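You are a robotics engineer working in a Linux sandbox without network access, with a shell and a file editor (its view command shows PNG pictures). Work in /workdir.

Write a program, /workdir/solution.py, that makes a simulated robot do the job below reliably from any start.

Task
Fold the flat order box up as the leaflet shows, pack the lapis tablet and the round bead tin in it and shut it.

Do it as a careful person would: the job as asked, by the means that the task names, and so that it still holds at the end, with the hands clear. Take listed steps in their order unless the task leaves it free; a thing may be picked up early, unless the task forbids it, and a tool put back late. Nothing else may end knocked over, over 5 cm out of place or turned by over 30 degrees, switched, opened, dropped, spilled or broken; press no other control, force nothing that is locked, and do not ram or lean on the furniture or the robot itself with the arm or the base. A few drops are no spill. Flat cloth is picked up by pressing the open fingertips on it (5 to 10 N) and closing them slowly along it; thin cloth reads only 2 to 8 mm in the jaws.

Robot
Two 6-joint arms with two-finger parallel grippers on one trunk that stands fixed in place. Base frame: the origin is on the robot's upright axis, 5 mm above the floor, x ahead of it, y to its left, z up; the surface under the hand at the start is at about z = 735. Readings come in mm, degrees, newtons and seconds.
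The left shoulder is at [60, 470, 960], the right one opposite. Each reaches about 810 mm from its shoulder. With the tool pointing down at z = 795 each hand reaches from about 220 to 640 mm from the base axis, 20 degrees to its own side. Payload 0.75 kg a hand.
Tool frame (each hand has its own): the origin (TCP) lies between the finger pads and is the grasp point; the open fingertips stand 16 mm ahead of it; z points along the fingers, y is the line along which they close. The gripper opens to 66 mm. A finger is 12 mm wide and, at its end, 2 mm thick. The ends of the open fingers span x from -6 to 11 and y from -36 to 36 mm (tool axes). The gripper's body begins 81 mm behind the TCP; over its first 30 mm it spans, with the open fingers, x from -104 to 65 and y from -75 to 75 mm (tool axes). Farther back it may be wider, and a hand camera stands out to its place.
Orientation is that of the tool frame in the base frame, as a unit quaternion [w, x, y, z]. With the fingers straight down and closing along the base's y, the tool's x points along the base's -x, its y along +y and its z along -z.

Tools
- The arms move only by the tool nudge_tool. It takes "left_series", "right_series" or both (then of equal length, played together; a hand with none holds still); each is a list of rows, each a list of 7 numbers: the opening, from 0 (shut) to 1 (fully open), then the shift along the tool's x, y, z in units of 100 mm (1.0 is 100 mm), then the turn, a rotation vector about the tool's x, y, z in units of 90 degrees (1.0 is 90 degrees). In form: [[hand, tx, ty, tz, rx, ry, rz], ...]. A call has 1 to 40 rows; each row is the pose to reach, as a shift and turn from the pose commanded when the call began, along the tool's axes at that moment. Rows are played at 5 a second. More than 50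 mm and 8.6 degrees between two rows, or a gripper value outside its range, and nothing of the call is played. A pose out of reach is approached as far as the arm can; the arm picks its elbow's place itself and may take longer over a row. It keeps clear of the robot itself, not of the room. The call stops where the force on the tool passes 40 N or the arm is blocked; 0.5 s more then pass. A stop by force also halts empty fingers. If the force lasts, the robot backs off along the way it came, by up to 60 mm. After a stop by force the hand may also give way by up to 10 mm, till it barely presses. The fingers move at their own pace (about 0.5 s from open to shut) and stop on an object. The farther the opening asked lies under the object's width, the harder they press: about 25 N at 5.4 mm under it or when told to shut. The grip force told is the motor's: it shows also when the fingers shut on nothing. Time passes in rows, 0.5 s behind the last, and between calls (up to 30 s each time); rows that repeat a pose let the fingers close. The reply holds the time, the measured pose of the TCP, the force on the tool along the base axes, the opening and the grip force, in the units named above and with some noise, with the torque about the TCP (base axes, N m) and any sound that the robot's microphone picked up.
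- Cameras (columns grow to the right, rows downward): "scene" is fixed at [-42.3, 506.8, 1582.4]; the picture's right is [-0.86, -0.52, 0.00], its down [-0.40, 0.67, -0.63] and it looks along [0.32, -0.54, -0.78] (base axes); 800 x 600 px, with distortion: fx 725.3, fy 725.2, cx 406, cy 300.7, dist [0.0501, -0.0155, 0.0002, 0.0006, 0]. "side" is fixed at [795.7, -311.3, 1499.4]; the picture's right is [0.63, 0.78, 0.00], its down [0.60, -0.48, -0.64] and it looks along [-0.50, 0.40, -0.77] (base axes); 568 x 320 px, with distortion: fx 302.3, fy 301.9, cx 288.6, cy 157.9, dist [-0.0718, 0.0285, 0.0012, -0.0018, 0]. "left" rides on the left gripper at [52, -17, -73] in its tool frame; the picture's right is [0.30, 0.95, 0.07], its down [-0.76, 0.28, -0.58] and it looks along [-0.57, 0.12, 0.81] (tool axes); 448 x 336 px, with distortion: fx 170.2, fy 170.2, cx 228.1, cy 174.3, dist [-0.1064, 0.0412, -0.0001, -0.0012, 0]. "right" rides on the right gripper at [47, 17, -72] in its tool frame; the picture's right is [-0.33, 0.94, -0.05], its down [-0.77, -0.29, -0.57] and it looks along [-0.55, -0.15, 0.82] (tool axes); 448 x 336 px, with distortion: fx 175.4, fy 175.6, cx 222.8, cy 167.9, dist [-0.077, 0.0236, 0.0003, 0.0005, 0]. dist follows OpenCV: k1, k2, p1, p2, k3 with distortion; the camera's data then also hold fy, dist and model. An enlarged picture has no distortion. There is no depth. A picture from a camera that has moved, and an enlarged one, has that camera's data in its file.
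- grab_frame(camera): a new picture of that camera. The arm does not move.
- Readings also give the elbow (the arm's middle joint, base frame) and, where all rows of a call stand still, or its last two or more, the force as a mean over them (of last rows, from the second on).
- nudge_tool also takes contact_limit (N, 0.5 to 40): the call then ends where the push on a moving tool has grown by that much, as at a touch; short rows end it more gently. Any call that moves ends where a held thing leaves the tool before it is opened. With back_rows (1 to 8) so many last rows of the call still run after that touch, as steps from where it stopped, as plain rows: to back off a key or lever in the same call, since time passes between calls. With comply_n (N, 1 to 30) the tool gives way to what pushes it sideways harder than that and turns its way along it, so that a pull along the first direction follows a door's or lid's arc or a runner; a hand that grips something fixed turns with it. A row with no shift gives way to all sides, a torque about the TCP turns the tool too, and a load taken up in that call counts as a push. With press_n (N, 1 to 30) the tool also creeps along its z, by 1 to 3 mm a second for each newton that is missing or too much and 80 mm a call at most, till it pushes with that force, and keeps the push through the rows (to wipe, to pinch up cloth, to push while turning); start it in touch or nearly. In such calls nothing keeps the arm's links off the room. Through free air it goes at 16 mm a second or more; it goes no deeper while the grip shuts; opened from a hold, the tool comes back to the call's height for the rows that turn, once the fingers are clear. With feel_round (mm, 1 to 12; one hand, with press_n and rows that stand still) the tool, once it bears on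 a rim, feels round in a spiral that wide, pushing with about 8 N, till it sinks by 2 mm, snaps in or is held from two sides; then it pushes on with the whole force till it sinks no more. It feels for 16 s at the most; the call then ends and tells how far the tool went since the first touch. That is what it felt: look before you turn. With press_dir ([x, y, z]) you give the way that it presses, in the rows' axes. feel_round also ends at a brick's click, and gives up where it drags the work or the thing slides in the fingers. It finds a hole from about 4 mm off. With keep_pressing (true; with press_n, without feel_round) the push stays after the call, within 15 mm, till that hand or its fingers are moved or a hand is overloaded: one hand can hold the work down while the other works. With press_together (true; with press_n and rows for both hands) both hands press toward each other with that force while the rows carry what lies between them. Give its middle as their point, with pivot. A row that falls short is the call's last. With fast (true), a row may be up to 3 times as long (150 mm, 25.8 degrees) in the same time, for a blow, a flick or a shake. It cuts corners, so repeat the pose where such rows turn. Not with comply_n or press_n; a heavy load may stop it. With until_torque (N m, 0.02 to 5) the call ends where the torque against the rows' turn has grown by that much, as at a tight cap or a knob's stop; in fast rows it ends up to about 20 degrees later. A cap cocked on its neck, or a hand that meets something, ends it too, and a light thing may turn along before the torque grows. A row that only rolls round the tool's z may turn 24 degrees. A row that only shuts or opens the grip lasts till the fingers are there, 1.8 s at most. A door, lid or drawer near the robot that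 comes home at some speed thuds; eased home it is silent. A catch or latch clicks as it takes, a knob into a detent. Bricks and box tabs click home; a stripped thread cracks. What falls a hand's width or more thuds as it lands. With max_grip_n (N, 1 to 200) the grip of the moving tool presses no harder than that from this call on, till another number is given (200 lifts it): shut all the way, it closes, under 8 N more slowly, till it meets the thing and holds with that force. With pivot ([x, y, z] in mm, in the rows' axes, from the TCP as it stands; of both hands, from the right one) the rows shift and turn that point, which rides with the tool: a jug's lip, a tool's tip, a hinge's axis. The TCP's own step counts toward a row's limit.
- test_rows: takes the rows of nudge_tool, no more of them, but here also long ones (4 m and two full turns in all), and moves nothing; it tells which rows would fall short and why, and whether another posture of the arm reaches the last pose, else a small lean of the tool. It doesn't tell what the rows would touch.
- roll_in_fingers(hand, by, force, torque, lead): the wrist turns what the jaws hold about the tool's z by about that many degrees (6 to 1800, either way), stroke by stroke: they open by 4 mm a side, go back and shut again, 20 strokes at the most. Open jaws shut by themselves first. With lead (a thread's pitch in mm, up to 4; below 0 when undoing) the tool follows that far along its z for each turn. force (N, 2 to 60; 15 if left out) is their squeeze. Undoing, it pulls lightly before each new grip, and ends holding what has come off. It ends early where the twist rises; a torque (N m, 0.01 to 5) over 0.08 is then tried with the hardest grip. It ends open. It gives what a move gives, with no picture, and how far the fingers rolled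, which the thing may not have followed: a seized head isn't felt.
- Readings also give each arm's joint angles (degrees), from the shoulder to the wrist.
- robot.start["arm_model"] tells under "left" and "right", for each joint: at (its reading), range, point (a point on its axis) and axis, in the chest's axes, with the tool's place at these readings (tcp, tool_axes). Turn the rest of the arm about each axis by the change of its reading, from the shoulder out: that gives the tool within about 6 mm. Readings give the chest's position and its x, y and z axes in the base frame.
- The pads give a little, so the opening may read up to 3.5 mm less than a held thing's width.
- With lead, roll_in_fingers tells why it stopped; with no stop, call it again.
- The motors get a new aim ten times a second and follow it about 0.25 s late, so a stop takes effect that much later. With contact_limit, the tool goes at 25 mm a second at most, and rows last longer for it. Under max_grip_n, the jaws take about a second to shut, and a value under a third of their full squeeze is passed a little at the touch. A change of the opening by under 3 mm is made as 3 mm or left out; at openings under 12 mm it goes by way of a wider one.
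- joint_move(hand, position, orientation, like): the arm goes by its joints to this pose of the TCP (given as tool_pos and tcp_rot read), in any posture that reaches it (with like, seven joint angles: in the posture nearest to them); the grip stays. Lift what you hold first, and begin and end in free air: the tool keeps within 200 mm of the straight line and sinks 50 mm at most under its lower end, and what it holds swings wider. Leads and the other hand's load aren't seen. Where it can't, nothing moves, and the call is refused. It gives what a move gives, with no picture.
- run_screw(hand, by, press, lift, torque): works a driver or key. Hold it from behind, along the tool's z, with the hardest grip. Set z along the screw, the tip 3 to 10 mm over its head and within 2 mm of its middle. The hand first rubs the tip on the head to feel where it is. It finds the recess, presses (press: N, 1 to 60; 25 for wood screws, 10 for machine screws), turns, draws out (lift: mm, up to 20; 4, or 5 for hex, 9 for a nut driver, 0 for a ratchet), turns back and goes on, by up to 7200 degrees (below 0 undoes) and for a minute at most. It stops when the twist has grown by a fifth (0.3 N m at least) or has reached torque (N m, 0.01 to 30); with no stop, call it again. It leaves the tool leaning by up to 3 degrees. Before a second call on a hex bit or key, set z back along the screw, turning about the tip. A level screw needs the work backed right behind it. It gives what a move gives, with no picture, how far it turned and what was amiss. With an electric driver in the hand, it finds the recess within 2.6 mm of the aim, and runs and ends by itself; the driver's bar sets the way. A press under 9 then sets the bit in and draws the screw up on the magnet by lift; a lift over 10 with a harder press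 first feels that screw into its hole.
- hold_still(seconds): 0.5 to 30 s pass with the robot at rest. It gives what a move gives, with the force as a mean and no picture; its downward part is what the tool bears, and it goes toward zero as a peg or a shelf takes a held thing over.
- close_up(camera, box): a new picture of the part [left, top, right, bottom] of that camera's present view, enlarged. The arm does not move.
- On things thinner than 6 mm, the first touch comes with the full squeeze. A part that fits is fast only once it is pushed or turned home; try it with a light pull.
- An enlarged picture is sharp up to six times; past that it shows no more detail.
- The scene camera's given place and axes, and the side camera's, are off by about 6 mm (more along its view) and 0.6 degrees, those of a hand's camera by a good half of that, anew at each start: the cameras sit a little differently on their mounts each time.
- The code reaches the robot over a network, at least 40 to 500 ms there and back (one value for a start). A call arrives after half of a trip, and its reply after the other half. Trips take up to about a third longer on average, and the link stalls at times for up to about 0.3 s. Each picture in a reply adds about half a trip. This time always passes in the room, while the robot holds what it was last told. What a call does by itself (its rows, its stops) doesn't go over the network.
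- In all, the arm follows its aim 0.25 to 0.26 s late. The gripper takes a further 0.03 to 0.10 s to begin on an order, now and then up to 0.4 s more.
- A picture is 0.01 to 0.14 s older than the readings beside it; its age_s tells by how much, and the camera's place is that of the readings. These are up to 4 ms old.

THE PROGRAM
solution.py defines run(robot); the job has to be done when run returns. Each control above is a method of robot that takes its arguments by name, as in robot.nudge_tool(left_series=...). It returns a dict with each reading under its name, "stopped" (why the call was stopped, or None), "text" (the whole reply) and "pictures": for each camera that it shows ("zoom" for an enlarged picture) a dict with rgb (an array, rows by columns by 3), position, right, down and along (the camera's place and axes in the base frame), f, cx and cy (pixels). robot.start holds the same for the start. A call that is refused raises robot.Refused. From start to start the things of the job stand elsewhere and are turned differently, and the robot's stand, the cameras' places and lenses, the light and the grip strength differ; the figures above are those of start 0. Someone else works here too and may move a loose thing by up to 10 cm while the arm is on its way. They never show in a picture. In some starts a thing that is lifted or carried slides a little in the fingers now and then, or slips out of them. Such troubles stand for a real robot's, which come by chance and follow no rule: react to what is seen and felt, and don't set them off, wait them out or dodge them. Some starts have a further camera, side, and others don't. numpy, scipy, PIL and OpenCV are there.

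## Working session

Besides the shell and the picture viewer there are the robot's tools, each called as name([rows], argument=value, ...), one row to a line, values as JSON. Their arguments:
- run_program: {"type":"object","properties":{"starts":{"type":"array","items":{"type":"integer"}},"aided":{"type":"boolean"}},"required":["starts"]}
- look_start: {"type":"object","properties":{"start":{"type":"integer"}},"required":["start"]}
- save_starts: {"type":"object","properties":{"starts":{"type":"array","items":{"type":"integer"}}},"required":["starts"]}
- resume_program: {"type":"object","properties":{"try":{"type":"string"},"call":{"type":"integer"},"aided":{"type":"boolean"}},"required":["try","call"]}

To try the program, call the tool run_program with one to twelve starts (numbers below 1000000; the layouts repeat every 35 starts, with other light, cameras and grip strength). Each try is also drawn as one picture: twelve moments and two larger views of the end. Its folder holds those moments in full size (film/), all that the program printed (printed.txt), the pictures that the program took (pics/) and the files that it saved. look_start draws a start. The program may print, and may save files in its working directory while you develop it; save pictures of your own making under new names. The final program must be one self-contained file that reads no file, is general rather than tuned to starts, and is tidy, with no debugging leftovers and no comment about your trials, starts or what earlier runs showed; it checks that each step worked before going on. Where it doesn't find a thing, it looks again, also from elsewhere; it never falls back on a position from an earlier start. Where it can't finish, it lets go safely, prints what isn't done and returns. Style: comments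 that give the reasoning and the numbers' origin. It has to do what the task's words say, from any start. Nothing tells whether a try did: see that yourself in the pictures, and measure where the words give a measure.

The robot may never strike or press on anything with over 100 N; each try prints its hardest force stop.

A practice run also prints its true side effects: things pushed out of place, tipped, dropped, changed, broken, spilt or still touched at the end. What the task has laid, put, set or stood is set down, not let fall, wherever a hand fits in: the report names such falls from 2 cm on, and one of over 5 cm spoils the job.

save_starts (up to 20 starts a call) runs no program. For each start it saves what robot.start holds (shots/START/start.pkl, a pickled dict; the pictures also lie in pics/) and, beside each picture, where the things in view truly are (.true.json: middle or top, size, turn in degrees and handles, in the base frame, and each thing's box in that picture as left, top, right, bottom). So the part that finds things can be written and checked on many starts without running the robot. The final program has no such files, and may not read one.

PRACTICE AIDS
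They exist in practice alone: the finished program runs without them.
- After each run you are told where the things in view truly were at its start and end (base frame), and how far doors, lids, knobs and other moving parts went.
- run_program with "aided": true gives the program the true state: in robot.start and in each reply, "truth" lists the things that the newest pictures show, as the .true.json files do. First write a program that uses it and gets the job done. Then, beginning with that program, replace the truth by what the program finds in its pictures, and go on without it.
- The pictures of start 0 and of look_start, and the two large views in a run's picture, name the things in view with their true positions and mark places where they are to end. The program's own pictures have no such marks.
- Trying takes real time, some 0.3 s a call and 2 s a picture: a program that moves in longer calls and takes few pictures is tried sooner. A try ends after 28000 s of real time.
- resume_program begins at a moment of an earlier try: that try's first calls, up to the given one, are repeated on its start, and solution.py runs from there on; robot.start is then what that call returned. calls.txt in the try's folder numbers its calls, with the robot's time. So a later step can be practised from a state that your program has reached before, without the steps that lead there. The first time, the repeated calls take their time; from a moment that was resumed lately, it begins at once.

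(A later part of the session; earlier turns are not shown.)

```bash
        return self.spot(name, self.eyes.close_ups(padded(place, 90), [self.left]), Grid(place - 80, place + 80, 1.5))

    def seek(self, name):
        """Look for an item all over the table, from one place after the other."""
        views = []
        for step in self.lookouts(self.left):
            self.arms.cross(self.left, step, self.headroom())
            views += [self.eyes.whole(camera) for camera in self.eyes.cameras]
            if self.spot(name, views):
                return self.items[name]
        raise Trouble(f"the {name} is not to be found")

    # ------------------------------------------------------------ carrying

    def carry(self, name, places):
        """Take an item to the first of these places that suits, and see that it lies there."""
        arm, arms = self.left, self.arms
        for _ in range(5):
            item = self.items[name] or self.seek(name)
            grasp, place = max(product(grasps(item), places), key=lambda way: arms.margin(
                arm, [Step(raised(frame @ way[0], up), OPEN) for frame in (item.frame, way[1]) for up in (0, 70)]))
            arms.cross(arm, Step(item.frame @ grasp, OPEN), max(self.headroom(), 70))
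            seen = self.spot_near(name, item.frame[:3, 3])
            if not seen:
                continue
            frame = min((seen.frame, seen.frame @ pose(axes=rz(180))), key=lambda T: abs(between(item.frame, T)[5]))
            if norm(between(item.frame, frame)) > 15:
                continue
            take, put = Step(frame @ grasp, OPEN), Step(place @ grasp, seen.size[1] - 12)
            arms.move({arm: above(take, 24)}, 140)
            arms.settle(arm)
            arms.move({arm: take}, 40, False)
            self.grip(arm, put.grip)
            self.items[name] = None
            if self.deliver(take, put, seen.size[1]):
                seen = self.spot_near(name, place[:3, 3])
                if seen and norm((seen.frame - place)[:2, 3]) < 12:
                    return
        raise Trouble(f"the {name} keeps getting away")

    def deliver(self, take, put, width):
        """Set down what the left hand has gripped, if it keeps hold of it on the way."""
        arm, arms = self.left, self.arms
        arms.lift(arm, 15)
        if arm.width > width - 8:
            arms.cross(arm, put, self.headroom())
        if arm.width < width - 8:
            return False
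        arms.move({arm: above(put, 10)}, 140)
        arms.move({arm: put._replace(push=-3 * Z)}, 30, False, 1)
        self.grip(arm, min(OPEN, width + 14))
        arms.lift(arm, 80)
        return True

    def slide(self, frame):
        """Wipe the flat blank part of the way to a new place, under two fingertips."""
        shift = (frame - self.box.frame)[:3, 3]
        shift *= min(1.1, 130 / norm(shift))
        # Pressed on the line through its middle, it does not turn. A hand that pushes away from
        # its shoulder wedges itself against the table, so pulling counts for more.
        spots = [np.clip([0, -50, 4] + ahead * unit(shift) @ self.box.frame[:3, :3], (-25, -200, 4), (25, 150, 4))
                 for ahead in (0, 50, 110, 200)]
        ways = [(arm, placed(self.box.frame, at(spot, slanted(arm, lean), 60)))
                for spot in spots for lean in (15, 30) for arm in self.arms.both]
        arm, step = max(ways, key=lambda way: self.arms.margin(way[0], [way[1], placed(pose(shift), way[1])])
                        - 10 * max(0, unit(shift) @ unit(self.box.frame[:3, 3] - way[0].shoulder)))
        self.approach(arm, above(placed(inv(self.box.frame), step), 5))
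        self.arms.move({arm: [step] * 6 + [placed(pose(shift), step)]}, 40, False, press_n=5,
                       press_dir=(-step.pose[2, :3]).tolist())
        arm.in_step = False
        self.know(self.box.put(pose(.9 * shift) @ self.box.frame))
        self.park(arm)
        self.look(arm)

    def shift(self, frame):
        """Carry the box by a raised side, to a new place or as far that way as a hand reaches."""
        pinches = [(arm, side_pinch(arm, self.box, k, y, lean)) for y in (0, -30, 30) for lean in (15, 30, 5)
                   for k in SIDES if self.box.angles[SIDES[k] + " side"] > 55 for arm in self.arms.both]
        for part in (1, .7, .4):
            goal = self.box.frame @ small(between(self.box.frame, frame) * part)
            margins = [self.arms.margin(arm, [placed(T, step) for T in (self.box.frame, goal) for step in (pinch, above(pinch, 50))])
                       for arm, pinch in pinches]
            if max(margins) > 4:
                break
        arm, pinch = pinches[np.argmax(margins)]
        self.approach(arm, pinch)
        self.grip(arm, 0)
        self.know(self.box.put(goal))
        self.go(arm, [pinch._replace(grip=0)], 80)
        self.grip(arm, pinch.grip)
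        self.park(arm)
        self.look(arm)


def grasps(item):
    """Ways to take an item across its width, told in its frame: upright ones first."""
    turns = range(0, 360, 30) if item.name == "tin" else (0, 180)
    return [pose(Z * (3 + 5 * sin(abs(lean))), rz(turn) @ ry(lean) @ aim(-Z, Y)) @ pose(Z * abs(lean) / 45)
            for lean in (0, 15, -15, 30, -30, 42, -42) for turn in turns]


E
cat > src/60_work.py <<'E'
# ---------------------------------------------------------------- the leaflet's steps


class Work:
    """One step of the job. `home` is where the box best stands for it (x, y, turn), by the arms'
    reach; `result` the creases it changes; `footing` the points that need the table under them."""

    result, footing = {}, []

    def __init__(self, bench):
        self.bench, self.left, self.right = bench, bench.left, bench.right

    def scenes(self, box):
        raise NotImplementedError

    def do(self):
        """Try it once; says whether it worked."""
        raise NotImplementedError


class Fold(Work):
    """Stand up a side, a wing or the flap: the left hand pins the card, a finger of the right one
    rubs the edge up off the table, gets under it and pushes it over. Card keeps about 0.55 of a
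    fold beyond the first 10 degrees, and 0.65 if it is held there for some seconds."""

    def __init__(self, bench, name, home, along, spots, peak, dwell, rest, brace=0):
        super().__init__(bench)
        self.name, self.home, self.result = name, home, {name: rest}
        self.along, self.peak, self.dwell, self.tries = along, peak, dwell, 0
        self.panel = panel = PANELS[name]
        self.length = (panel.outline @ panel.out[:2]).max() - panel.hinge @ panel.out
        self.footing = [self.point(self.length + 8, 0)[:2], spots[0]]
        self.scene = {self.right: [self.strokes(lean, tilt) for tilt in (15, 8) for lean in (27, 18, 10, 0)],
                      self.left: pins(self.left, spots, brace)}

    def point(self, out, up):
        return self.panel.hinge + self.along * abs(np.cross(Z, self.panel.out)) + out * self.panel.out + up * Z

    def strokes(self, lean, tilt):
        out, length = self.panel.out, self.length
        # Tilted outward, the outer finger's pad is a ramp for the card's edge.
        axes = about(np.cross(Z, out), tilt) @ slanted(self.right, lean, 0, 90 * out[1])

        def step(x, z, push=0, down=0, grip=OPEN):
            return at(self.point(x, z + 4.85 * sin(lean)), axes, grip, np.sign(axes[:, 1] @ out), -push * out - down * Z)

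        def arc(a, depth, push):
            """The fingertip `depth` below the edge of the panel at `a` degrees."""
            b = max(a, 70)
            return step(length * cos(a) + 1.5 * sin(a) - depth * cos(b), 1.5 + length * sin(a) - 1.5 * cos(a) - depth * sin(b),
                        push * sin(b), -push * cos(b), OPEN - a / 3)

        return dict(hover=[step(length + 7, 8)],
                    land=[step(length + 7, 3), step(length + 7, -1, 0, 4), step(length - 2, -1, 3, 4), step(length, 0, 26, 4)],
                    rub=[step(length * cos(a), length * sin(a), 26) for a in (9, 18, 27)],
                    leave=[step(length + 3, length * sin(20)), step(length + 10, 10)],
                    under=[step(length + 6, 1), step(length - 2, 1), step(length - 2, 1, 8), arc(20, 10, 8), arc(35, 13, 8)],
                    over=[arc(a, 12, 12) for a in np.linspace(50, self.peak, 7)],
                    back=[arc(a, 10, 0) for a in np.linspace(self.peak, self.peak / 2, 4)] + [step(length / 2, 65, 0, 0, 50)])

    def scenes(self, box):
        return [self.scene]

    def do(self):
        bench, arm, name = self.bench, self.right, self.name
        way, pin = bench.ways(self.scene)
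        bench.pin(self.left, pin)
        if self.panel.parent == "lid":
            bench.know(bench.box.folded({"floor": bench.box.angles["back wall"], "lid": 0}))
        bench.approach(arm, *way["hover"])
        if bench.box.angles[name] < 20:
            harder = 1 + .2 * self.tries
            bench.go(arm, [step._replace(push=step.push * harder) for step in way["land"] + way["rub"]], 21)
            bench.go(arm, way["leave"])
        self.tries += 1
        bench.go(arm, way["under"], 30)
        bench.go(arm, way["over"], rest=5 * self.dwell)
        bench.go(arm, way["back"], 80)
        bench.know(bench.box.folded(self.result))
        bench.look(arm)
        return bench.measure(name, self.result[name], arm) > self.result[name] - 12


class Ear(Work):
    """Turn an ear in. One finger sweeps it inside, the other follows from outside, and the jaws
    squeeze it back against its side, from where it springs to a right angle."""

    home = 415, 10, 0

    def __init__(self, bench, k, end, squeeze):
        super().__init__(bench)
        self.name, self.k, self.squeeze = f"{SIDES[k]} {end} ear", k, squeeze
        self.result = {self.name: 87}
        self.arm, self.holder = (self.left, self.right) if end == "front" else (self.right, self.left)
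        self.pins = pins(self.holder, [(0, -self.arm.side * y) for y in (38, 15)])

    def strokes(self, side, lean, tilt):
        k, e = self.k, self.arm.side

        def step(a, z, grip, finger):
            hinge = SIDE_X + 24 * cos(side)
            return at([k * (hinge - 38 * sin(a)), e * (EAR_Y + 3 + 38 * cos(a)), z], slanted(self.arm, lean, k * tilt),
                      grip, finger * k * e)

        return dict(hover=[step(-25, 16, 45, 1)],
                    sweep=[step(a, 16, 45, 1) for a in range(0, 81, 20)],
                    change=[step(50, 16, 45, 1), step(20, 16, 45, 1), step(20, 60, 45, 1), step(10, 60, 20, -1), step(10, 30, 20, -1)],
                    follow=[step(a, 30, 38 * sin(a) + np.interp(a, (90, 130), (14, 2)), -1) for a in range(30, 136, 15)],
                    squeeze=[step(180, 30, self.squeeze, 1)],
                    back=[step(180, 30, 32, 1), step(180, 65, 32, 1)])

    def scenes(self, box):
        side = box.angles[SIDES[self.k] + " side"]
        return [{self.arm: [self.strokes(side, lean, tilt) for tilt in (4, 0) for lean in (20, 12, 28)], self.holder: self.pins}]

    def do(self):
        bench, arm = self.bench, self.arm
        way, pin = bench.ways(*self.scenes(bench.box))
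        bench.pin(self.holder, pin)
        hover, *strokes = way.values()
        bench.approach(arm, *hover)
        for stroke in strokes:
            bench.go(arm, stroke)
        bench.know(bench.box.folded(self.result))
        bench.look(arm)
        return bench.measure(self.name, self.result[self.name], arm) > 70


class Front(Work):
    """Raise the front wall, roll the inner wall over the ears and press its tabs into their slots."""

    name, home, footing = "front wall", Ear.home, [(45, 165)]
    result = {"front wall": 90, "wall top": 87, "inner wall": 92, **{f"{side} {part}": 90 for side in SIDES.values() for part in ("side", "front ear")}}

    def strokes(self):
        def step(y, z, lean, grip, finger, push=(0, 0)):
            return at([45, y, z], aim([0, -sin(lean), -cos(lean)], Y), grip, finger, [0, -push[0], -push[1]])

        def arc(a, r, grip=60, finger=1):
            return step(FRONT_Y + r * cos(a), 2 + r * sin(a), 45, grip, finger)

        def astride(y, z, lean, push=(0, 0)):
            return step(y, z, lean, (79 - y) / cos(lean), -1, push)

        return dict(
            hover=[arc(1, 114)], under=[arc(0, 86)],
            lift=[arc(20, 65), arc(50, 44), arc(75, 38), arc(90, 38)],
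            change=[arc(60, 40), arc(30, 60), arc(30, 125), arc(25, 100, 0, -1)],
            stand=[arc(a, 84, 0, -1) for a in (40, 60, 75)] + [astride(78, 88, 45, (3, 0))],
            roll=[astride(64, 86, 41, (4, 2)), astride(49, 78, 35, (3, 3)), astride(39, 66, 28, (0, 4)), astride(34, 52, 22, (0, 4))],
            down=[astride(34, 38, 12, (0, 4)), astride(34, 24, 0, (0, 5)), astride(35, 7, 0, (0, 4))],
            nip=[astride(56, 6, 0)], free=[step(96, 9, 0, OPEN, 1)],
            again=[step(100, 36, 15, OPEN, 1), step(98, 38, 32, OPEN, 1), step(80, 38, 32, OPEN, 1), astride(38, 64, 30)],
            wipe=[astride(37, 41, 14, (0, 2)), astride(43, 29, 3, (0, 2)), astride(52, 21, 0)],
            pinch=[astride(63, 18, 0), step(73, 18, 0, 7, 0)],
            back=[step(96, 18, 0, OPEN, 1)])

    def scenes(self, box):
        way = self.strokes()
        presses = [dict(hover=[at([-90, 40, 75], axes, 0)], press=[at([-62, 70.5, 61], axes, 0), at([-62, 70.5, 52], axes, 0)])
                   for lean in (5, 10, 15) for tilt in (-6, -12, -18) for axes in [slanted(self.right, lean, tilt)]]
        return [{self.left: [way]}, {self.right: [dict(pinch=[side_pinch(self.right, box, 1, -25, 35)])]},
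                {self.right: presses, self.left: [dict(pinch=way["pinch"][::-1])]}]

    def do(self):
        bench, left, right = self.bench, self.left, self.right
        (way,), (hold,), (ridge, _) = map(bench.ways, self.scenes(bench.box))
        slip_under(bench, left, way, *hold["pinch"], 20)
        for stroke, speed, rest in (("lift", 60, 0), ("change", 100, 0), ("stand", 60, 0), ("roll", 60, 0), ("down", 60, 0), ("nip", 20, 2),
                                    ("free", 60, 2), ("again", 80, 0), ("wipe", 50, 0), ("pinch", 15, 2)):
            bench.go(left, way[stroke], speed, rest)
        bench.grip(right, 30)
        bench.know(bench.box.folded(self.result))
        bench.approach(right, *ridge["hover"])
        bench.arms.clicks = 0
        bench.go(right, ridge["press"], 50)
        for force in (25, 40, 50, 50, 60):
            bench.go(right, [ridge["press"][-1]._replace(push=-force * Z)], 40, 5)
            if bench.arms.clicks:
                break
        bench.go(right, ridge["press"][::-1] + ridge["hover"])
        bench.park(right)
        bench.go(left, way["back"], rest=3)
        bench.park(left)
        bench.look(left)
        return bench.measure(self.name, 90, left) > 80


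def slip_under(bench, arm, way, pinch, height):
    """Put a fingertip under a flat panel while the other hand raises the box by a side. That hand
    then goes on holding the box down."""
    other = bench.arms.other(arm)
    bench.approach(other, pinch)
    bench.grip(other, 0)
    bench.approach(arm, *way["hover"])
    held = Step(inv(bench.box.frame) @ other.goal, 0)
    bench.go(other, [above(held, height)])
    bench.go(arm, way["under"], 40)
    bench.go(other, [held, held._replace(push=-30 * Z)])


def behind(x, a, r, lean=45, grip=OPEN):
    """A step for the right hand's lower finger, on an arc about the back wall's crease."""
    return at([x, BACK_Y - r * cos(a), 2 + r * sin(a)], aim([0, sin(lean), -cos(lean)], Y), grip, -1)


def rising(x, length):
    return [behind(x, a, length - depth, lean) for a, depth, lean in
            ((15, 14, 55), (30, 14, 60), (45, 20, 60), (60, 28, 58), (75, 32, 54), (90, 34, 50))]


class Back(Work):
    """Crease the back wall by raising it, then lay it down again: the wings and the flap can only
    be folded with the lid on the table."""

    name, home, footing, result = "back wall", (405, 112, 0), [(0, -300)], {"back wall": 9}

    def scenes(self, box):
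        def arc(*place):
            return behind(0, *place)

        way = dict(hover=[arc(.5, 243)], under=[arc(0, 218)], lift=rising(0, 230),
                   change=[arc(70, 200), arc(50, 208), arc(32, 220), arc(30, 290, 40), arc(45, 280, 30, 0),
                           arc(60, 262, 25, 0), arc(70, 245, 20, 0), arc(70, 200, 15, 0)],
                   lay=[arc(a, 170, 15, 0) for a in (60, 45, 30, 15, 1)], back=[arc(25, 170, 15, 0)])
        # Leaning less, the left hand would be in the lid's way.
        return [{self.right: [way]}, {self.left: [dict(pinch=[side_pinch(self.left, box, k, -15, 37)]) for k in SIDES]}]

    def do(self):
        bench, arm = self.bench, self.right
        (way,), (hold,) = map(bench.ways, self.scenes(bench.box))
        slip_under(bench, arm, way, *hold["pinch"], 38)
        for stroke, speed, rest in (("lift", 100, 0), ("change", 150, 0), ("lay", 80, 2), ("back", 100, 0)):
            bench.go(arm, way[stroke], speed, rest)
        bench.grip(self.left, 30)
        angle = bench.measure(self.name, self.result[self.name], arm)
        return 3 < angle < 20


class Shut(Work):
    """Close the lid. Nothing latches it: it stays down by the wings, which spring out against the
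    sides. So both hands have to squeeze them in while the lid comes down."""

    name, home, footing = "lid", (400, 115, 15), []

    def scenes(self, box):
        left, right = self.left, self.right

        def on_lid(a, x, depth):
            return [x, BACK_Y + 97 * sin(a) + depth * cos(a), WALL + CARD / 2 + 97 * cos(a) - depth * sin(a)]

        def astride(a, x, push=0, tilt=31):
            return at(on_lid(a, x, -2), about([0, sin(a), cos(a)], -tilt) @ slanted(right, max(20, 45 - a)), OPEN, -1, push * X)

        def on_wing(a, x, push=0):
            return at(on_lid(a, x, 31), about([0, 1, -1], 28) @ slanted(left, 45), 0, 0, -push * X)

        def before(x, y, z, lean=35, push=0):
            return at([x, y, z], slanted(left, lean), 0, 0, -push * Z)

        squeeze = (29, 108, 0), (29, 92, 6), (29, 82, 12), (29, 74, 15), (29, 74, 15), (40, 74, 15), (50, 74, 15), (61, 74, 15), (61, 100, 0)
        around = [before(20, 100, 70, 40), before(115, 90, 80, 45)]
        return [{right: [dict(hover=[behind(-40, 2, 205)], under=[behind(-40, 2, 178)], lift=rising(-40, 191),
                              lean=[astride(10, -52, 0, 0), astride(25, -52), astride(42, -52)],
                              squeeze=[astride(a, 56 - x, push) for a, x, push in squeeze],
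                              tuck=[astride(a, -44, 0, 20) for a in (70, 76, 81)],
                              press=[astride(91, -44, 0, 20)], back=[astride(a, -44, 0, 20) for a in (80, 60)])]},
                {left: [dict(hover=[before(0, 73, 63)], press=[before(0, 73, 54), before(0, 73, 54, push=25)],
                             change=[before(0, 73, 54), *around, on_wing(42, 112)],
                             squeeze=[on_wing(a, x + 2, push) for a, x, push in squeeze],
                             horn=[on_wing(55, 115), *around[::-1], before(20, 72, 62), before(20, 64, 57)],
                             back=[before(20, 80, 64), around[0]])]}]

    def do(self):
        bench, left, right = self.bench, self.left, self.right
        (push,), (guide,) = map(bench.ways, self.scenes(bench.box))
        bench.pin(left, guide)
        bench.approach(right, *push["hover"])
        for stroke, speed in (("under", 40), ("lift", 90), ("lean", 85)):
            bench.go(right, push[stroke], speed)
        bench.go(left, guide["change"], 100)
        bench.together({left: guide["squeeze"], right: push["squeeze"]}, 35)
        bench.go(left, guide["horn"], 90)
        bench.go(right, push["tuck"], 40)
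        bench.go(left, guide["back"])
        bench.go(right, push["press"], 30, 10)
        bench.go(right, push["back"])
        bench.know(bench.box.folded({"back wall": 90, "lid": 90, "near wing": 88, "far wing": 88, "flap": 90}))
        bench.park(left, right)
        bench.look(left)
        return bench.measure("lid", 90, left, right) > 85


class Pack(Work):
    """Lay an item on the floor of the box, where the box will be shut."""

    home = Shut.home

    def __init__(self, bench, name, x):
        super().__init__(bench)
        self.name, self.x = name, x

    def scenes(self, box):
        return Shut(self.bench).scenes(box)

    def do(self):
        self.bench.carry(self.name, [self.bench.box.frame @ pose([self.x, -5, CARD], rz(turn)) for turn in (90, -90)])
        return True


E
cat > src/70_job.py <<'E'
# ---------------------------------------------------------------- the job

ROOMY, ENOUGH = 12, 3       # mm to spare: asked of a new place, and of one where the box already is


class Job:
    """Takes the box through the leaflet's steps, each at a place where the hands have room for it."""

    def __init__(self, robot):
        self.robot = robot
        self.bench = bench = Bench(robot)
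        self.todo = [
            Fold(bench, "far side", None, -25, [(-12, 10), (-12, 35)], 133, 9, 84),
            Fold(bench, "near side", Ear.home, -40, [(20, 0), (20, 25)], 133, 9, 84, -9),
            Ear(bench, -1, "back", 10), Ear(bench, 1, "back", 10), Ear(bench, -1, "front", 14), Ear(bench, 1, "front", 14),
            Front(bench), Back(bench),
            Fold(bench, "far wing", Back.home, -205, [(-30, -185), (-30, -160)], 100, 0, 52),
            Fold(bench, "near wing", Back.home, -205, [(30, -185), (30, -160)], 100, 0, 52),
            Fold(bench, "flap", Back.home, 0, [(0, -150)], 143, 5, 86),
            Pack(bench, "tablet", -28), Pack(bench, "tin", 36), Shut(bench)]
        self.places = {}

    def room_for(self, work, box, least):
        """Room to spare for a step with the box there, and the choices of ways; None if it is
        no more than `least`."""
        room = self.bench.room
        feet = apply(box.frame, [[x, y, 0] for x, y in [*product((-60, 60), (-60, 60)), *work.footing]])
        margin, choices = min(room.footing(feet).min(), room.from_leaflet(box.edges()).min()), []
        for scene in work.scenes(box) if margin > least else []:
            choices.append(self.bench.choose(box, scene, least))
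            if not choices[-1]:
                return None
        return (min([margin] + [choice.margin for choice in choices]), choices) if choices else None

    def place_for(self, work, box):
        """The place nearest to its home where a step has room, and to which the box can be brought."""
        turn = heading(box.frame[:, 0])
        home = np.array(work.home or [*box.frame[:2, 3], turn])
        shifts = np.array(list(product(range(-135, 136, 15), range(-400, 401, 20), range(-30, 31, 10) if work.home else [0])))
        clear = min(5, self.bench.room.from_leaflet(box.edges()).min() - 5)
        least, best = -6, None
        for x, y, turn in home + shifts[np.argsort(norm(shifts * [1, 1, 2.5], axis=1))[:700]]:
            there = box.put(pose([x, y, box.frame[2, 3]], rz(turn)))
            found = self.room_for(work, there, least)
            if found and self.bench.room.from_leaflet(swept(box, there.frame)).min() > clear:
                least, best = found[0] + 1, there
                if least > ROOMY:
                    break
        if not best:
            raise Trouble(f"there is no room on the table for the {work.name}")
        return best

    def plan(self):
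        """Give each step its place. Tells how far each cell of the table is from all that is used."""
        box, used = self.bench.box, False
        for work in self.todo:
            before = box
            if not self.room_for(work, box, ROOMY if work.home else ENOUGH):
                box = self.place_for(work, box)
            self.places[work] = box.frame
            hands = np.vstack([body for choice in self.room_for(work, box, -6)[1] for body in choice.bodies])
            low = hands[hands[:, 2] - hands[:, 3] < box.frame[2, 3] + 22, :3]
            used = used | TABLE.hull(swept(before, box.frame)) | TABLE.hull(np.vstack([box.edges(), low]))
            box = box.folded(work.result)
        return TABLE.distance(used)

    def clear_away(self, name, spare):
        """If an item lies where the box will be worked on, put it aside."""
        bench, room = self.bench, self.bench.room
        item = bench.items[name] or bench.seek(name)
        radius = norm(item.size[:2] / 2 - item.size[3]) + item.size[3]
        if lookup(spare, TABLE.index(item.frame[:3, 3])) > radius + 25:
            return
        others = [norm(TABLE.xy - other.frame[:2, 3], axis=-1) - 45 for other in bench.items.values() if other and other is not item]
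        merit = np.min([spare, room.to_edge + 25, room.to_leaflet - 20, *others], 0).clip(None, radius + 35)
        merit -= norm(TABLE.xy - [400, 320], axis=-1) / 25
        turn = heading(item.frame[:, 0])
        for cell in np.argsort(-merit[::3, ::3], axis=None)[:200]:
            places = [pose([*TABLE.xy[::3, ::3].reshape(-1, 2)[cell], room.table], rz(turn + by)) for by in (0, 30, -30, 60, -60, 90, -90)]
            if max(bench.arms.margin(bench.left, [Step(place @ grasps(item)[k], OPEN)]) for place in places for k in range(6)) > ROOMY:
                return bench.carry(name, places)
        raise Trouble(f"there is no room to put the {name} aside")

    def bring(self, work):
        """Move the box, if the step has no room where it is."""
        bench = self.bench
        first = bench.box.frame
        for _ in range(6):
            if self.room_for(work, bench.box, ENOUGH) or norm(between(bench.box.frame, self.places[work])) < 6:
                break
            (bench.shift if work.home else bench.slide)(self.places[work])
        if not work.home and norm(between(first, bench.box.frame)) > 60:
            bench.calibration.lies.append(bench.box.frame)
            if bench.calibrate():
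                bench.adopt_calibration()

    def let_go(self):
        bench = self.bench
        for arm in bench.arms.both:
            if 0 < arm.width < 20 and arm.grip < arm.width - 1:
                bench.grip(arm, 30)
        bench.park(*sorted(bench.arms.both, key=lambda arm: arm.push.any()))
        bench.know(bench.box.folded({"floor": 0}))

    def finish(self, work):
        for _ in range(4):
            try:
                self.bring(work)
                done = work.do()
            except Trouble as trouble:
                print(f"{work.name}: {trouble}")
                done = False
            self.let_go()
            if done:
                return
        raise Trouble(f"the {work.name} does not come right")

    def do(self):
        self.bench.survey()
        spare = self.plan()
        for name in ITEMS:
            self.clear_away(name, spare)
        self.bench.park(self.bench.left)
        while self.todo:
            self.finish(self.todo[0])
            self.todo.pop(0)


E
rm src/50_job.py
python3 - <<'E'
s=open('/workdir/src/20_arm.py').read()
s=s.replace("        self.reply = robot.start\n","        self.clicks = 0\n")
s=s.replace('''        self.reply = getattr(self.robot, tool)(**arguments)
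        for arm in self.both:
            arm.update(self.reply)
        return self.reply
''','''        reply = getattr(self.robot, tool)(**arguments)
        for arm in self.both:
            arm.update(reply)
        self.clicks += reply["text"].count("click")
        return reply
''')
open('/workdir/src/20_arm.py','w').write(s)
E
cat > pl.py <<'E'
# offline: room from start pictures, plan, and kinematic rehearsal of the whole job
import glob,pickle,sys,time,traceback
import geo,fake
exec(''.join(open(f).read() for f in sorted(glob.glob('src/[1-9]*.py')))+open('src/devhand.py').read())
np.set_printoptions(precision=0,suppress=True,linewidth=200)
SAG[:]=0;PLAY[:]=0;PLAY_PER_NM[:]=0
def one(s):
    out=[]; t0=time.time()
    f=fake.Fake(s); f.G=globals(); f.arms={h:Arm(h,f.start) for h in('left','right')}
    cur=['']; fake.print=globals()['print']=lambda *a:out.append('!'+cur[0]+':'+' '.join(map(str,a))[:40])
    j=Job(f); b=j.bench; T=geo.truth(s); c,R,th=geo.frame(T); B=pose(c-1.5*Z,R); b.know(Box(B)); b.room.table=B[2,3]
    views=list(b.eyes.first.values()); good=[]
    for v in views:
        k,_=fit_camera(v,lambda r:box_outline(v,b.box,r),(24,16,8,4,2) if v.camera.arm else (8,4,2))
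        if k>70: v.camera.balance(v,b.box); good.append(v)
    b.room.chart(good,b.box)
    for n,k in(('tablet','lapis tablet'),('tin','round bead tin')):
        it=b.spot(n,good); t=T[k]; out.append(f"{n[:3]}{norm(it.frame[:2,3]-t['centre'][:2]):.0f}" if it else 'none')
        b.items[n]=Item(n,pose([*t['centre'][:2],B[2,3]],rz(t['yaw'] if n=='tablet' else 0)),ITEMS[n])
    b.look=lambda *a:None
    def meas(n,e,*a): b.know(b.box.folded({n:e})); return e
    b.measure=meas
    def near(n,p):
        if not b.items[n]: b.items[n]=Item(n,pose([*p[:2],B[2,3]],rz(heading(b.left.tip[:,1])+90 if n=='tablet' else 0)),ITEMS[n])
        return b.items[n]
    b.spot_near=near; dl=b.deliver; b.deliver=lambda t,p,w:dl(t,p,w-12)
    b.calibration.sight_blank=lambda v:1; b.eyes.whole=lambda n:0; b.calibration.agrees=lambda:False
    im=np.dstack([(b.room.to_edge>0)*90]*3).astype(np.uint8); im[b.room.to_leaflet<0]=255; im[TABLE.paint(b.box.faces())]=(60,140,200)
    try:
        for arm in sorted(b.arms.both,key=lambda a:a.side*a.tip[1,3]):
            b.arms.lift(arm,200)
            for st in b.lookouts(arm): b.arms.cross(arm,st,100)
        cur[0]='cal'; b.calibrate(); cur[0]='plan'
        spare=j.plan(); last=B; box=b.box; out.append('%.0fs'%(time.time()-t0))
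        for w in j.todo:
            F=j.places[w]; m=j.room_for(w,box.put(F),-6)[0]; box=box.folded(w.result)
            if F is not last or m<12: out.append(f"{''.join(x[0] for x in w.name.split()) if ' ' in w.name else w.name}({F[0,3]:.0f},{F[1,3]:.0f},{heading(F[:,0]):.0f})m{m:.0f}")
            last=F
        im[abs(spare)<4]=(0,0,255)
        for n in ITEMS: cur[0]=n; j.clear_away(n,spare); cv2.circle(im,tuple(TABLE.index(b.items[n].frame[:3,3]).astype(int).tolist()),8 if n=='tablet' else 5,(255,0,0),-1)
        b.park(b.left)
        if len(sys.argv)>2:
            for w in j.todo: cur[0]=w.name; j.finish(w)
    except Trouble as e: out.append(f'TROUBLE {cur[0]} {e}')
    except Exception: out.append(traceback.format_exc()[-600:])
    o=[]; [o.append(x) for x in out if x[:22] not in [y[:22] for y in o]]
    im=im.transpose(1,0,2)[::-1,::-1][10:160,20:270].copy(); cv2.putText(im,str(s),(3,15),0,.5,(0,255,255),2)
    return f'{s}: '+' '.join(o),im
if __name__=='__main__':
    import multiprocessing as mp
    S=list(eval(sys.argv[1])); res=mp.Pool().map(one,S,1)
    for t,_ in res: sys.stdout.write(t+'\n')
    ims=[i for _,i in res]; ims+=[ims[0]*0]*(-len(ims)%5); cv2.imwrite('tmp/m.jpg',np.vstack([np.hstack(ims[i:i+5]) for i in range(0,len(ims),5)]))
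E
nproc; export OMP_NUM_THREADS=1 OPENBLAS_NUM_THREADS=1; time python3 pl.py "[16,7]" 1
```

```text
2
16: tab2 tin2 Traceback (most recent call last):
  File "/workdir/pl.py", line 34, in one
    spare=j.plan(); last=B; box=b.box; out.append('%.0fs'%(time.time()-t0))
  File "<string>", line 1754, in plan
NameError: name 'swept' is not defined

7: tab1 tin0 Traceback (most recent call last):
  File "/workdir/pl.py", line 34, in one
    spare=j.plan(); last=B; box=b.box; out.append('%.0fs'%(time.time()-t0))
  File "<string>", line 1754, in plan
NameError: name 'swept' is not defined

real	0m2.853s
user	0m4.535s
sys	0m0.352s
```

```bash
cd /workdir && ls -la . src old && wc -l src/*.py
```

```text
.:
total 540
drwxr-xr-x  9 agent agent   4096 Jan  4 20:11 .
drwxr-xr-x 22 root  root    4096 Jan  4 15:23 ..
-rw-r--r--  1 agent agent    505 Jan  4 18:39 an.py
-rw-r--r--  1 agent agent    585 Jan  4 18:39 an2.py
-rw-r--r--  1 agent agent   2556 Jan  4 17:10 c1.py
-rw-r--r--  1 agent agent    889 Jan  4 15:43 cal1.py
-rw-r--r--  1 agent agent   1022 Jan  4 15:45 cal2.py
-rw-r--r--  1 agent agent   1486 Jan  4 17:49 cal7.py
-rw-r--r--  1 agent agent    773 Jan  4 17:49 cal_start7.py
-rw-r--r--  1 agent agent    125 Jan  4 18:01 chk.sh
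-rw-r--r--  1 agent agent   1380 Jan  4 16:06 col.py
-rw-r--r--  1 agent agent   1099 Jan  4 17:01 col2.py
-rw-r--r--  1 agent agent   1368 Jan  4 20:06 col3.py
-rw-r--r--  1 agent agent    965 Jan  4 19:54 d.py
-rw-r--r--  1 agent agent    509 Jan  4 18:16 d_all.py
-rw-r--r--  1 agent agent    961 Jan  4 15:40 e1.py
-rw-r--r--  1 agent agent    863 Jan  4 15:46 e2.py
-rw-r--r--  1 agent agent    938 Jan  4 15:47 e3.py
-rw-r--r--  1 agent agent   2223 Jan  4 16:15 e4.py
-rw-r--r--  1 agent agent   2123 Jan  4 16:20 e5.py
-rw-r--r--  1 agent agent   1225 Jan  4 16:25 e6.py
-rw-r--r--  1 agent agent   1084 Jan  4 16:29 e7.py
-rw-r--r--  1 agent agent   1390 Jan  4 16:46 e8.py
-rw-r--r--  1 agent agent   2448 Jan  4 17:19 fake.py
-rw-r--r--  1 agent agent    500 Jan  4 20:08 fl.py
-rw-r--r--  1 agent agent   1743 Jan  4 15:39 geo.py
-rw-r--r--  1 agent agent  57921 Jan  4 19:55 joints.pkl
-rw-r--r--  1 agent agent   4662 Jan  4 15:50 k.py
-rw-r--r--  1 agent agent   3330 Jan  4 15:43 kin0.py
-rw-r--r--  1 agent agent   1430 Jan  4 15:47 kin1.py
-rwxr-xr-x  1 agent agent    358 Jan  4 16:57 last.sh
-rw-r--r--  1 agent agent    424 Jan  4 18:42 lg.py
-rw-r--r--  1 agent agent   3232 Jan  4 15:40 lib0.py
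-rw-r--r--  1 agent agent 156870 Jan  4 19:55 log.pkl
-rw-r--r--  1 agent agent     77 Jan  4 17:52 mk.sh
-rw-r--r--  1 agent agent    186 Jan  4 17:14 mkcal.py
-rw-r--r--  1 agent agent    805 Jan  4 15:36 mont.py
drwxr-xr-x  3 agent agent   4096 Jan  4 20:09 old
-rw-r--r--  1 agent agent   1272 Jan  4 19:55 out.txt
-rw-r--r--  1 agent agent   4306 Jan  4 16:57 p1.py
-rw-r--r--  1 agent agent   4542 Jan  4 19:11 p2.py
drwxr-xr-x  2 agent agent   4096 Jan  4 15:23 pics
-rw-r--r--  1 agent agent   3407 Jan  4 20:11 pl.py
-rw-r--r--  1 agent agent    653 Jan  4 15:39 rect.py
drwxr-xr-x 59 agent agent   4096 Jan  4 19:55 runs
-rw-r--r--  1 agent agent   1037 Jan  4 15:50 sag.py
-rw-r--r--  1 agent agent   1490 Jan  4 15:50 sag2.py
drwxr-xr-x 22 agent agent   4096 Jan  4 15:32 shots
-rw-r--r--  1 agent agent  62761 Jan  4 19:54 solution.py
drwxr-xr-x  2 agent agent   4096 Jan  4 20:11 src
drwxr-xr-x  3 agent agent   4096 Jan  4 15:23 start0
-rw-r--r--  1 agent agent    963 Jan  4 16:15 stiff.py
-rw-r--r--  1 agent agent   1053 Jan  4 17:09 tf1.py
-rw-r--r--  1 agent agent   2614 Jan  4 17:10 tf2.py
-rw-r--r--  1 agent agent    559 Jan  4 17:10 tf3.py
drwxr-xr-x  2 agent agent   4096 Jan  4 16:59 tmp
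-rw-r--r--  1 agent agent    951 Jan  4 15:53 top.py
-rw-r--r--  1 agent agent   1053 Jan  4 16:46 top2.py
-rw-r--r--  1 agent agent    861 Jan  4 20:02 top3.py
-rw-r--r--  1 agent agent    650 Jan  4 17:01 tv1.py
-rw-r--r--  1 agent agent    677 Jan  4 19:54 w1.py
-rw-r--r--  1 agent agent    380 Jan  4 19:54 wp.py

old:
total 28
drwxr-xr-x 3 agent agent 4096 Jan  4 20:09 .
drwxr-xr-x 9 agent agent 4096 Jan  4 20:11 ..
-rw-r--r-- 1 agent agent 1925 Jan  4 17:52 15_hand.py
-rw-r--r-- 1 agent agent  965 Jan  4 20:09 d.py
-rw-r--r-- 1 agent agent 4542 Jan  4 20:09 p2.py
drwxr-xr-x 2 agent agent 4096 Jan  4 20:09 src_run56

src:
total 120
drwxr-xr-x 2 agent agent  4096 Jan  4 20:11 .
drwxr-xr-x 9 agent agent  4096 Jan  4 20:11 ..
-rw-r--r-- 1 agent agent  4040 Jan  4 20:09 10_geometry.py
-rw-r--r-- 1 agent agent  1733 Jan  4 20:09 15_hand.py
-rw-r--r-- 1 agent agent 12708 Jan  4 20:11 20_arm.py
-rw-r--r-- 1 agent agent  4418 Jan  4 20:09 30_box.py
-rw-r--r-- 1 agent agent 15678 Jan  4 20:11 35_vision.py
-rw-r--r-- 1 agent agent  5606 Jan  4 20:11 37_eyes.py
-rw-r--r-- 1 agent agent  5705 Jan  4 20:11 40_room.py
-rw-r--r-- 1 agent agent 15784 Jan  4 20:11 50_bench.py
-rw-r--r-- 1 agent agent 15301 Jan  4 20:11 60_work.py
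-rw-r--r-- 1 agent agent  6354 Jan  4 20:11 70_job.py
-rw-r--r-- 1 agent agent  3198 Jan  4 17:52 dev.py
-rw-r--r-- 1 agent agent  1231 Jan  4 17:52 devhand.py
  143 src/10_geometry.py
   35 src/15_hand.py
  248 src/20_arm.py
  106 src/30_box.py
  300 src/35_vision.py
  114 src/37_eyes.py
  115 src/40_room.py
  320 src/50_bench.py
  310 src/60_work.py
  128 src/70_job.py
   42 src/dev.py
   25 src/devhand.py
 1886 total
```

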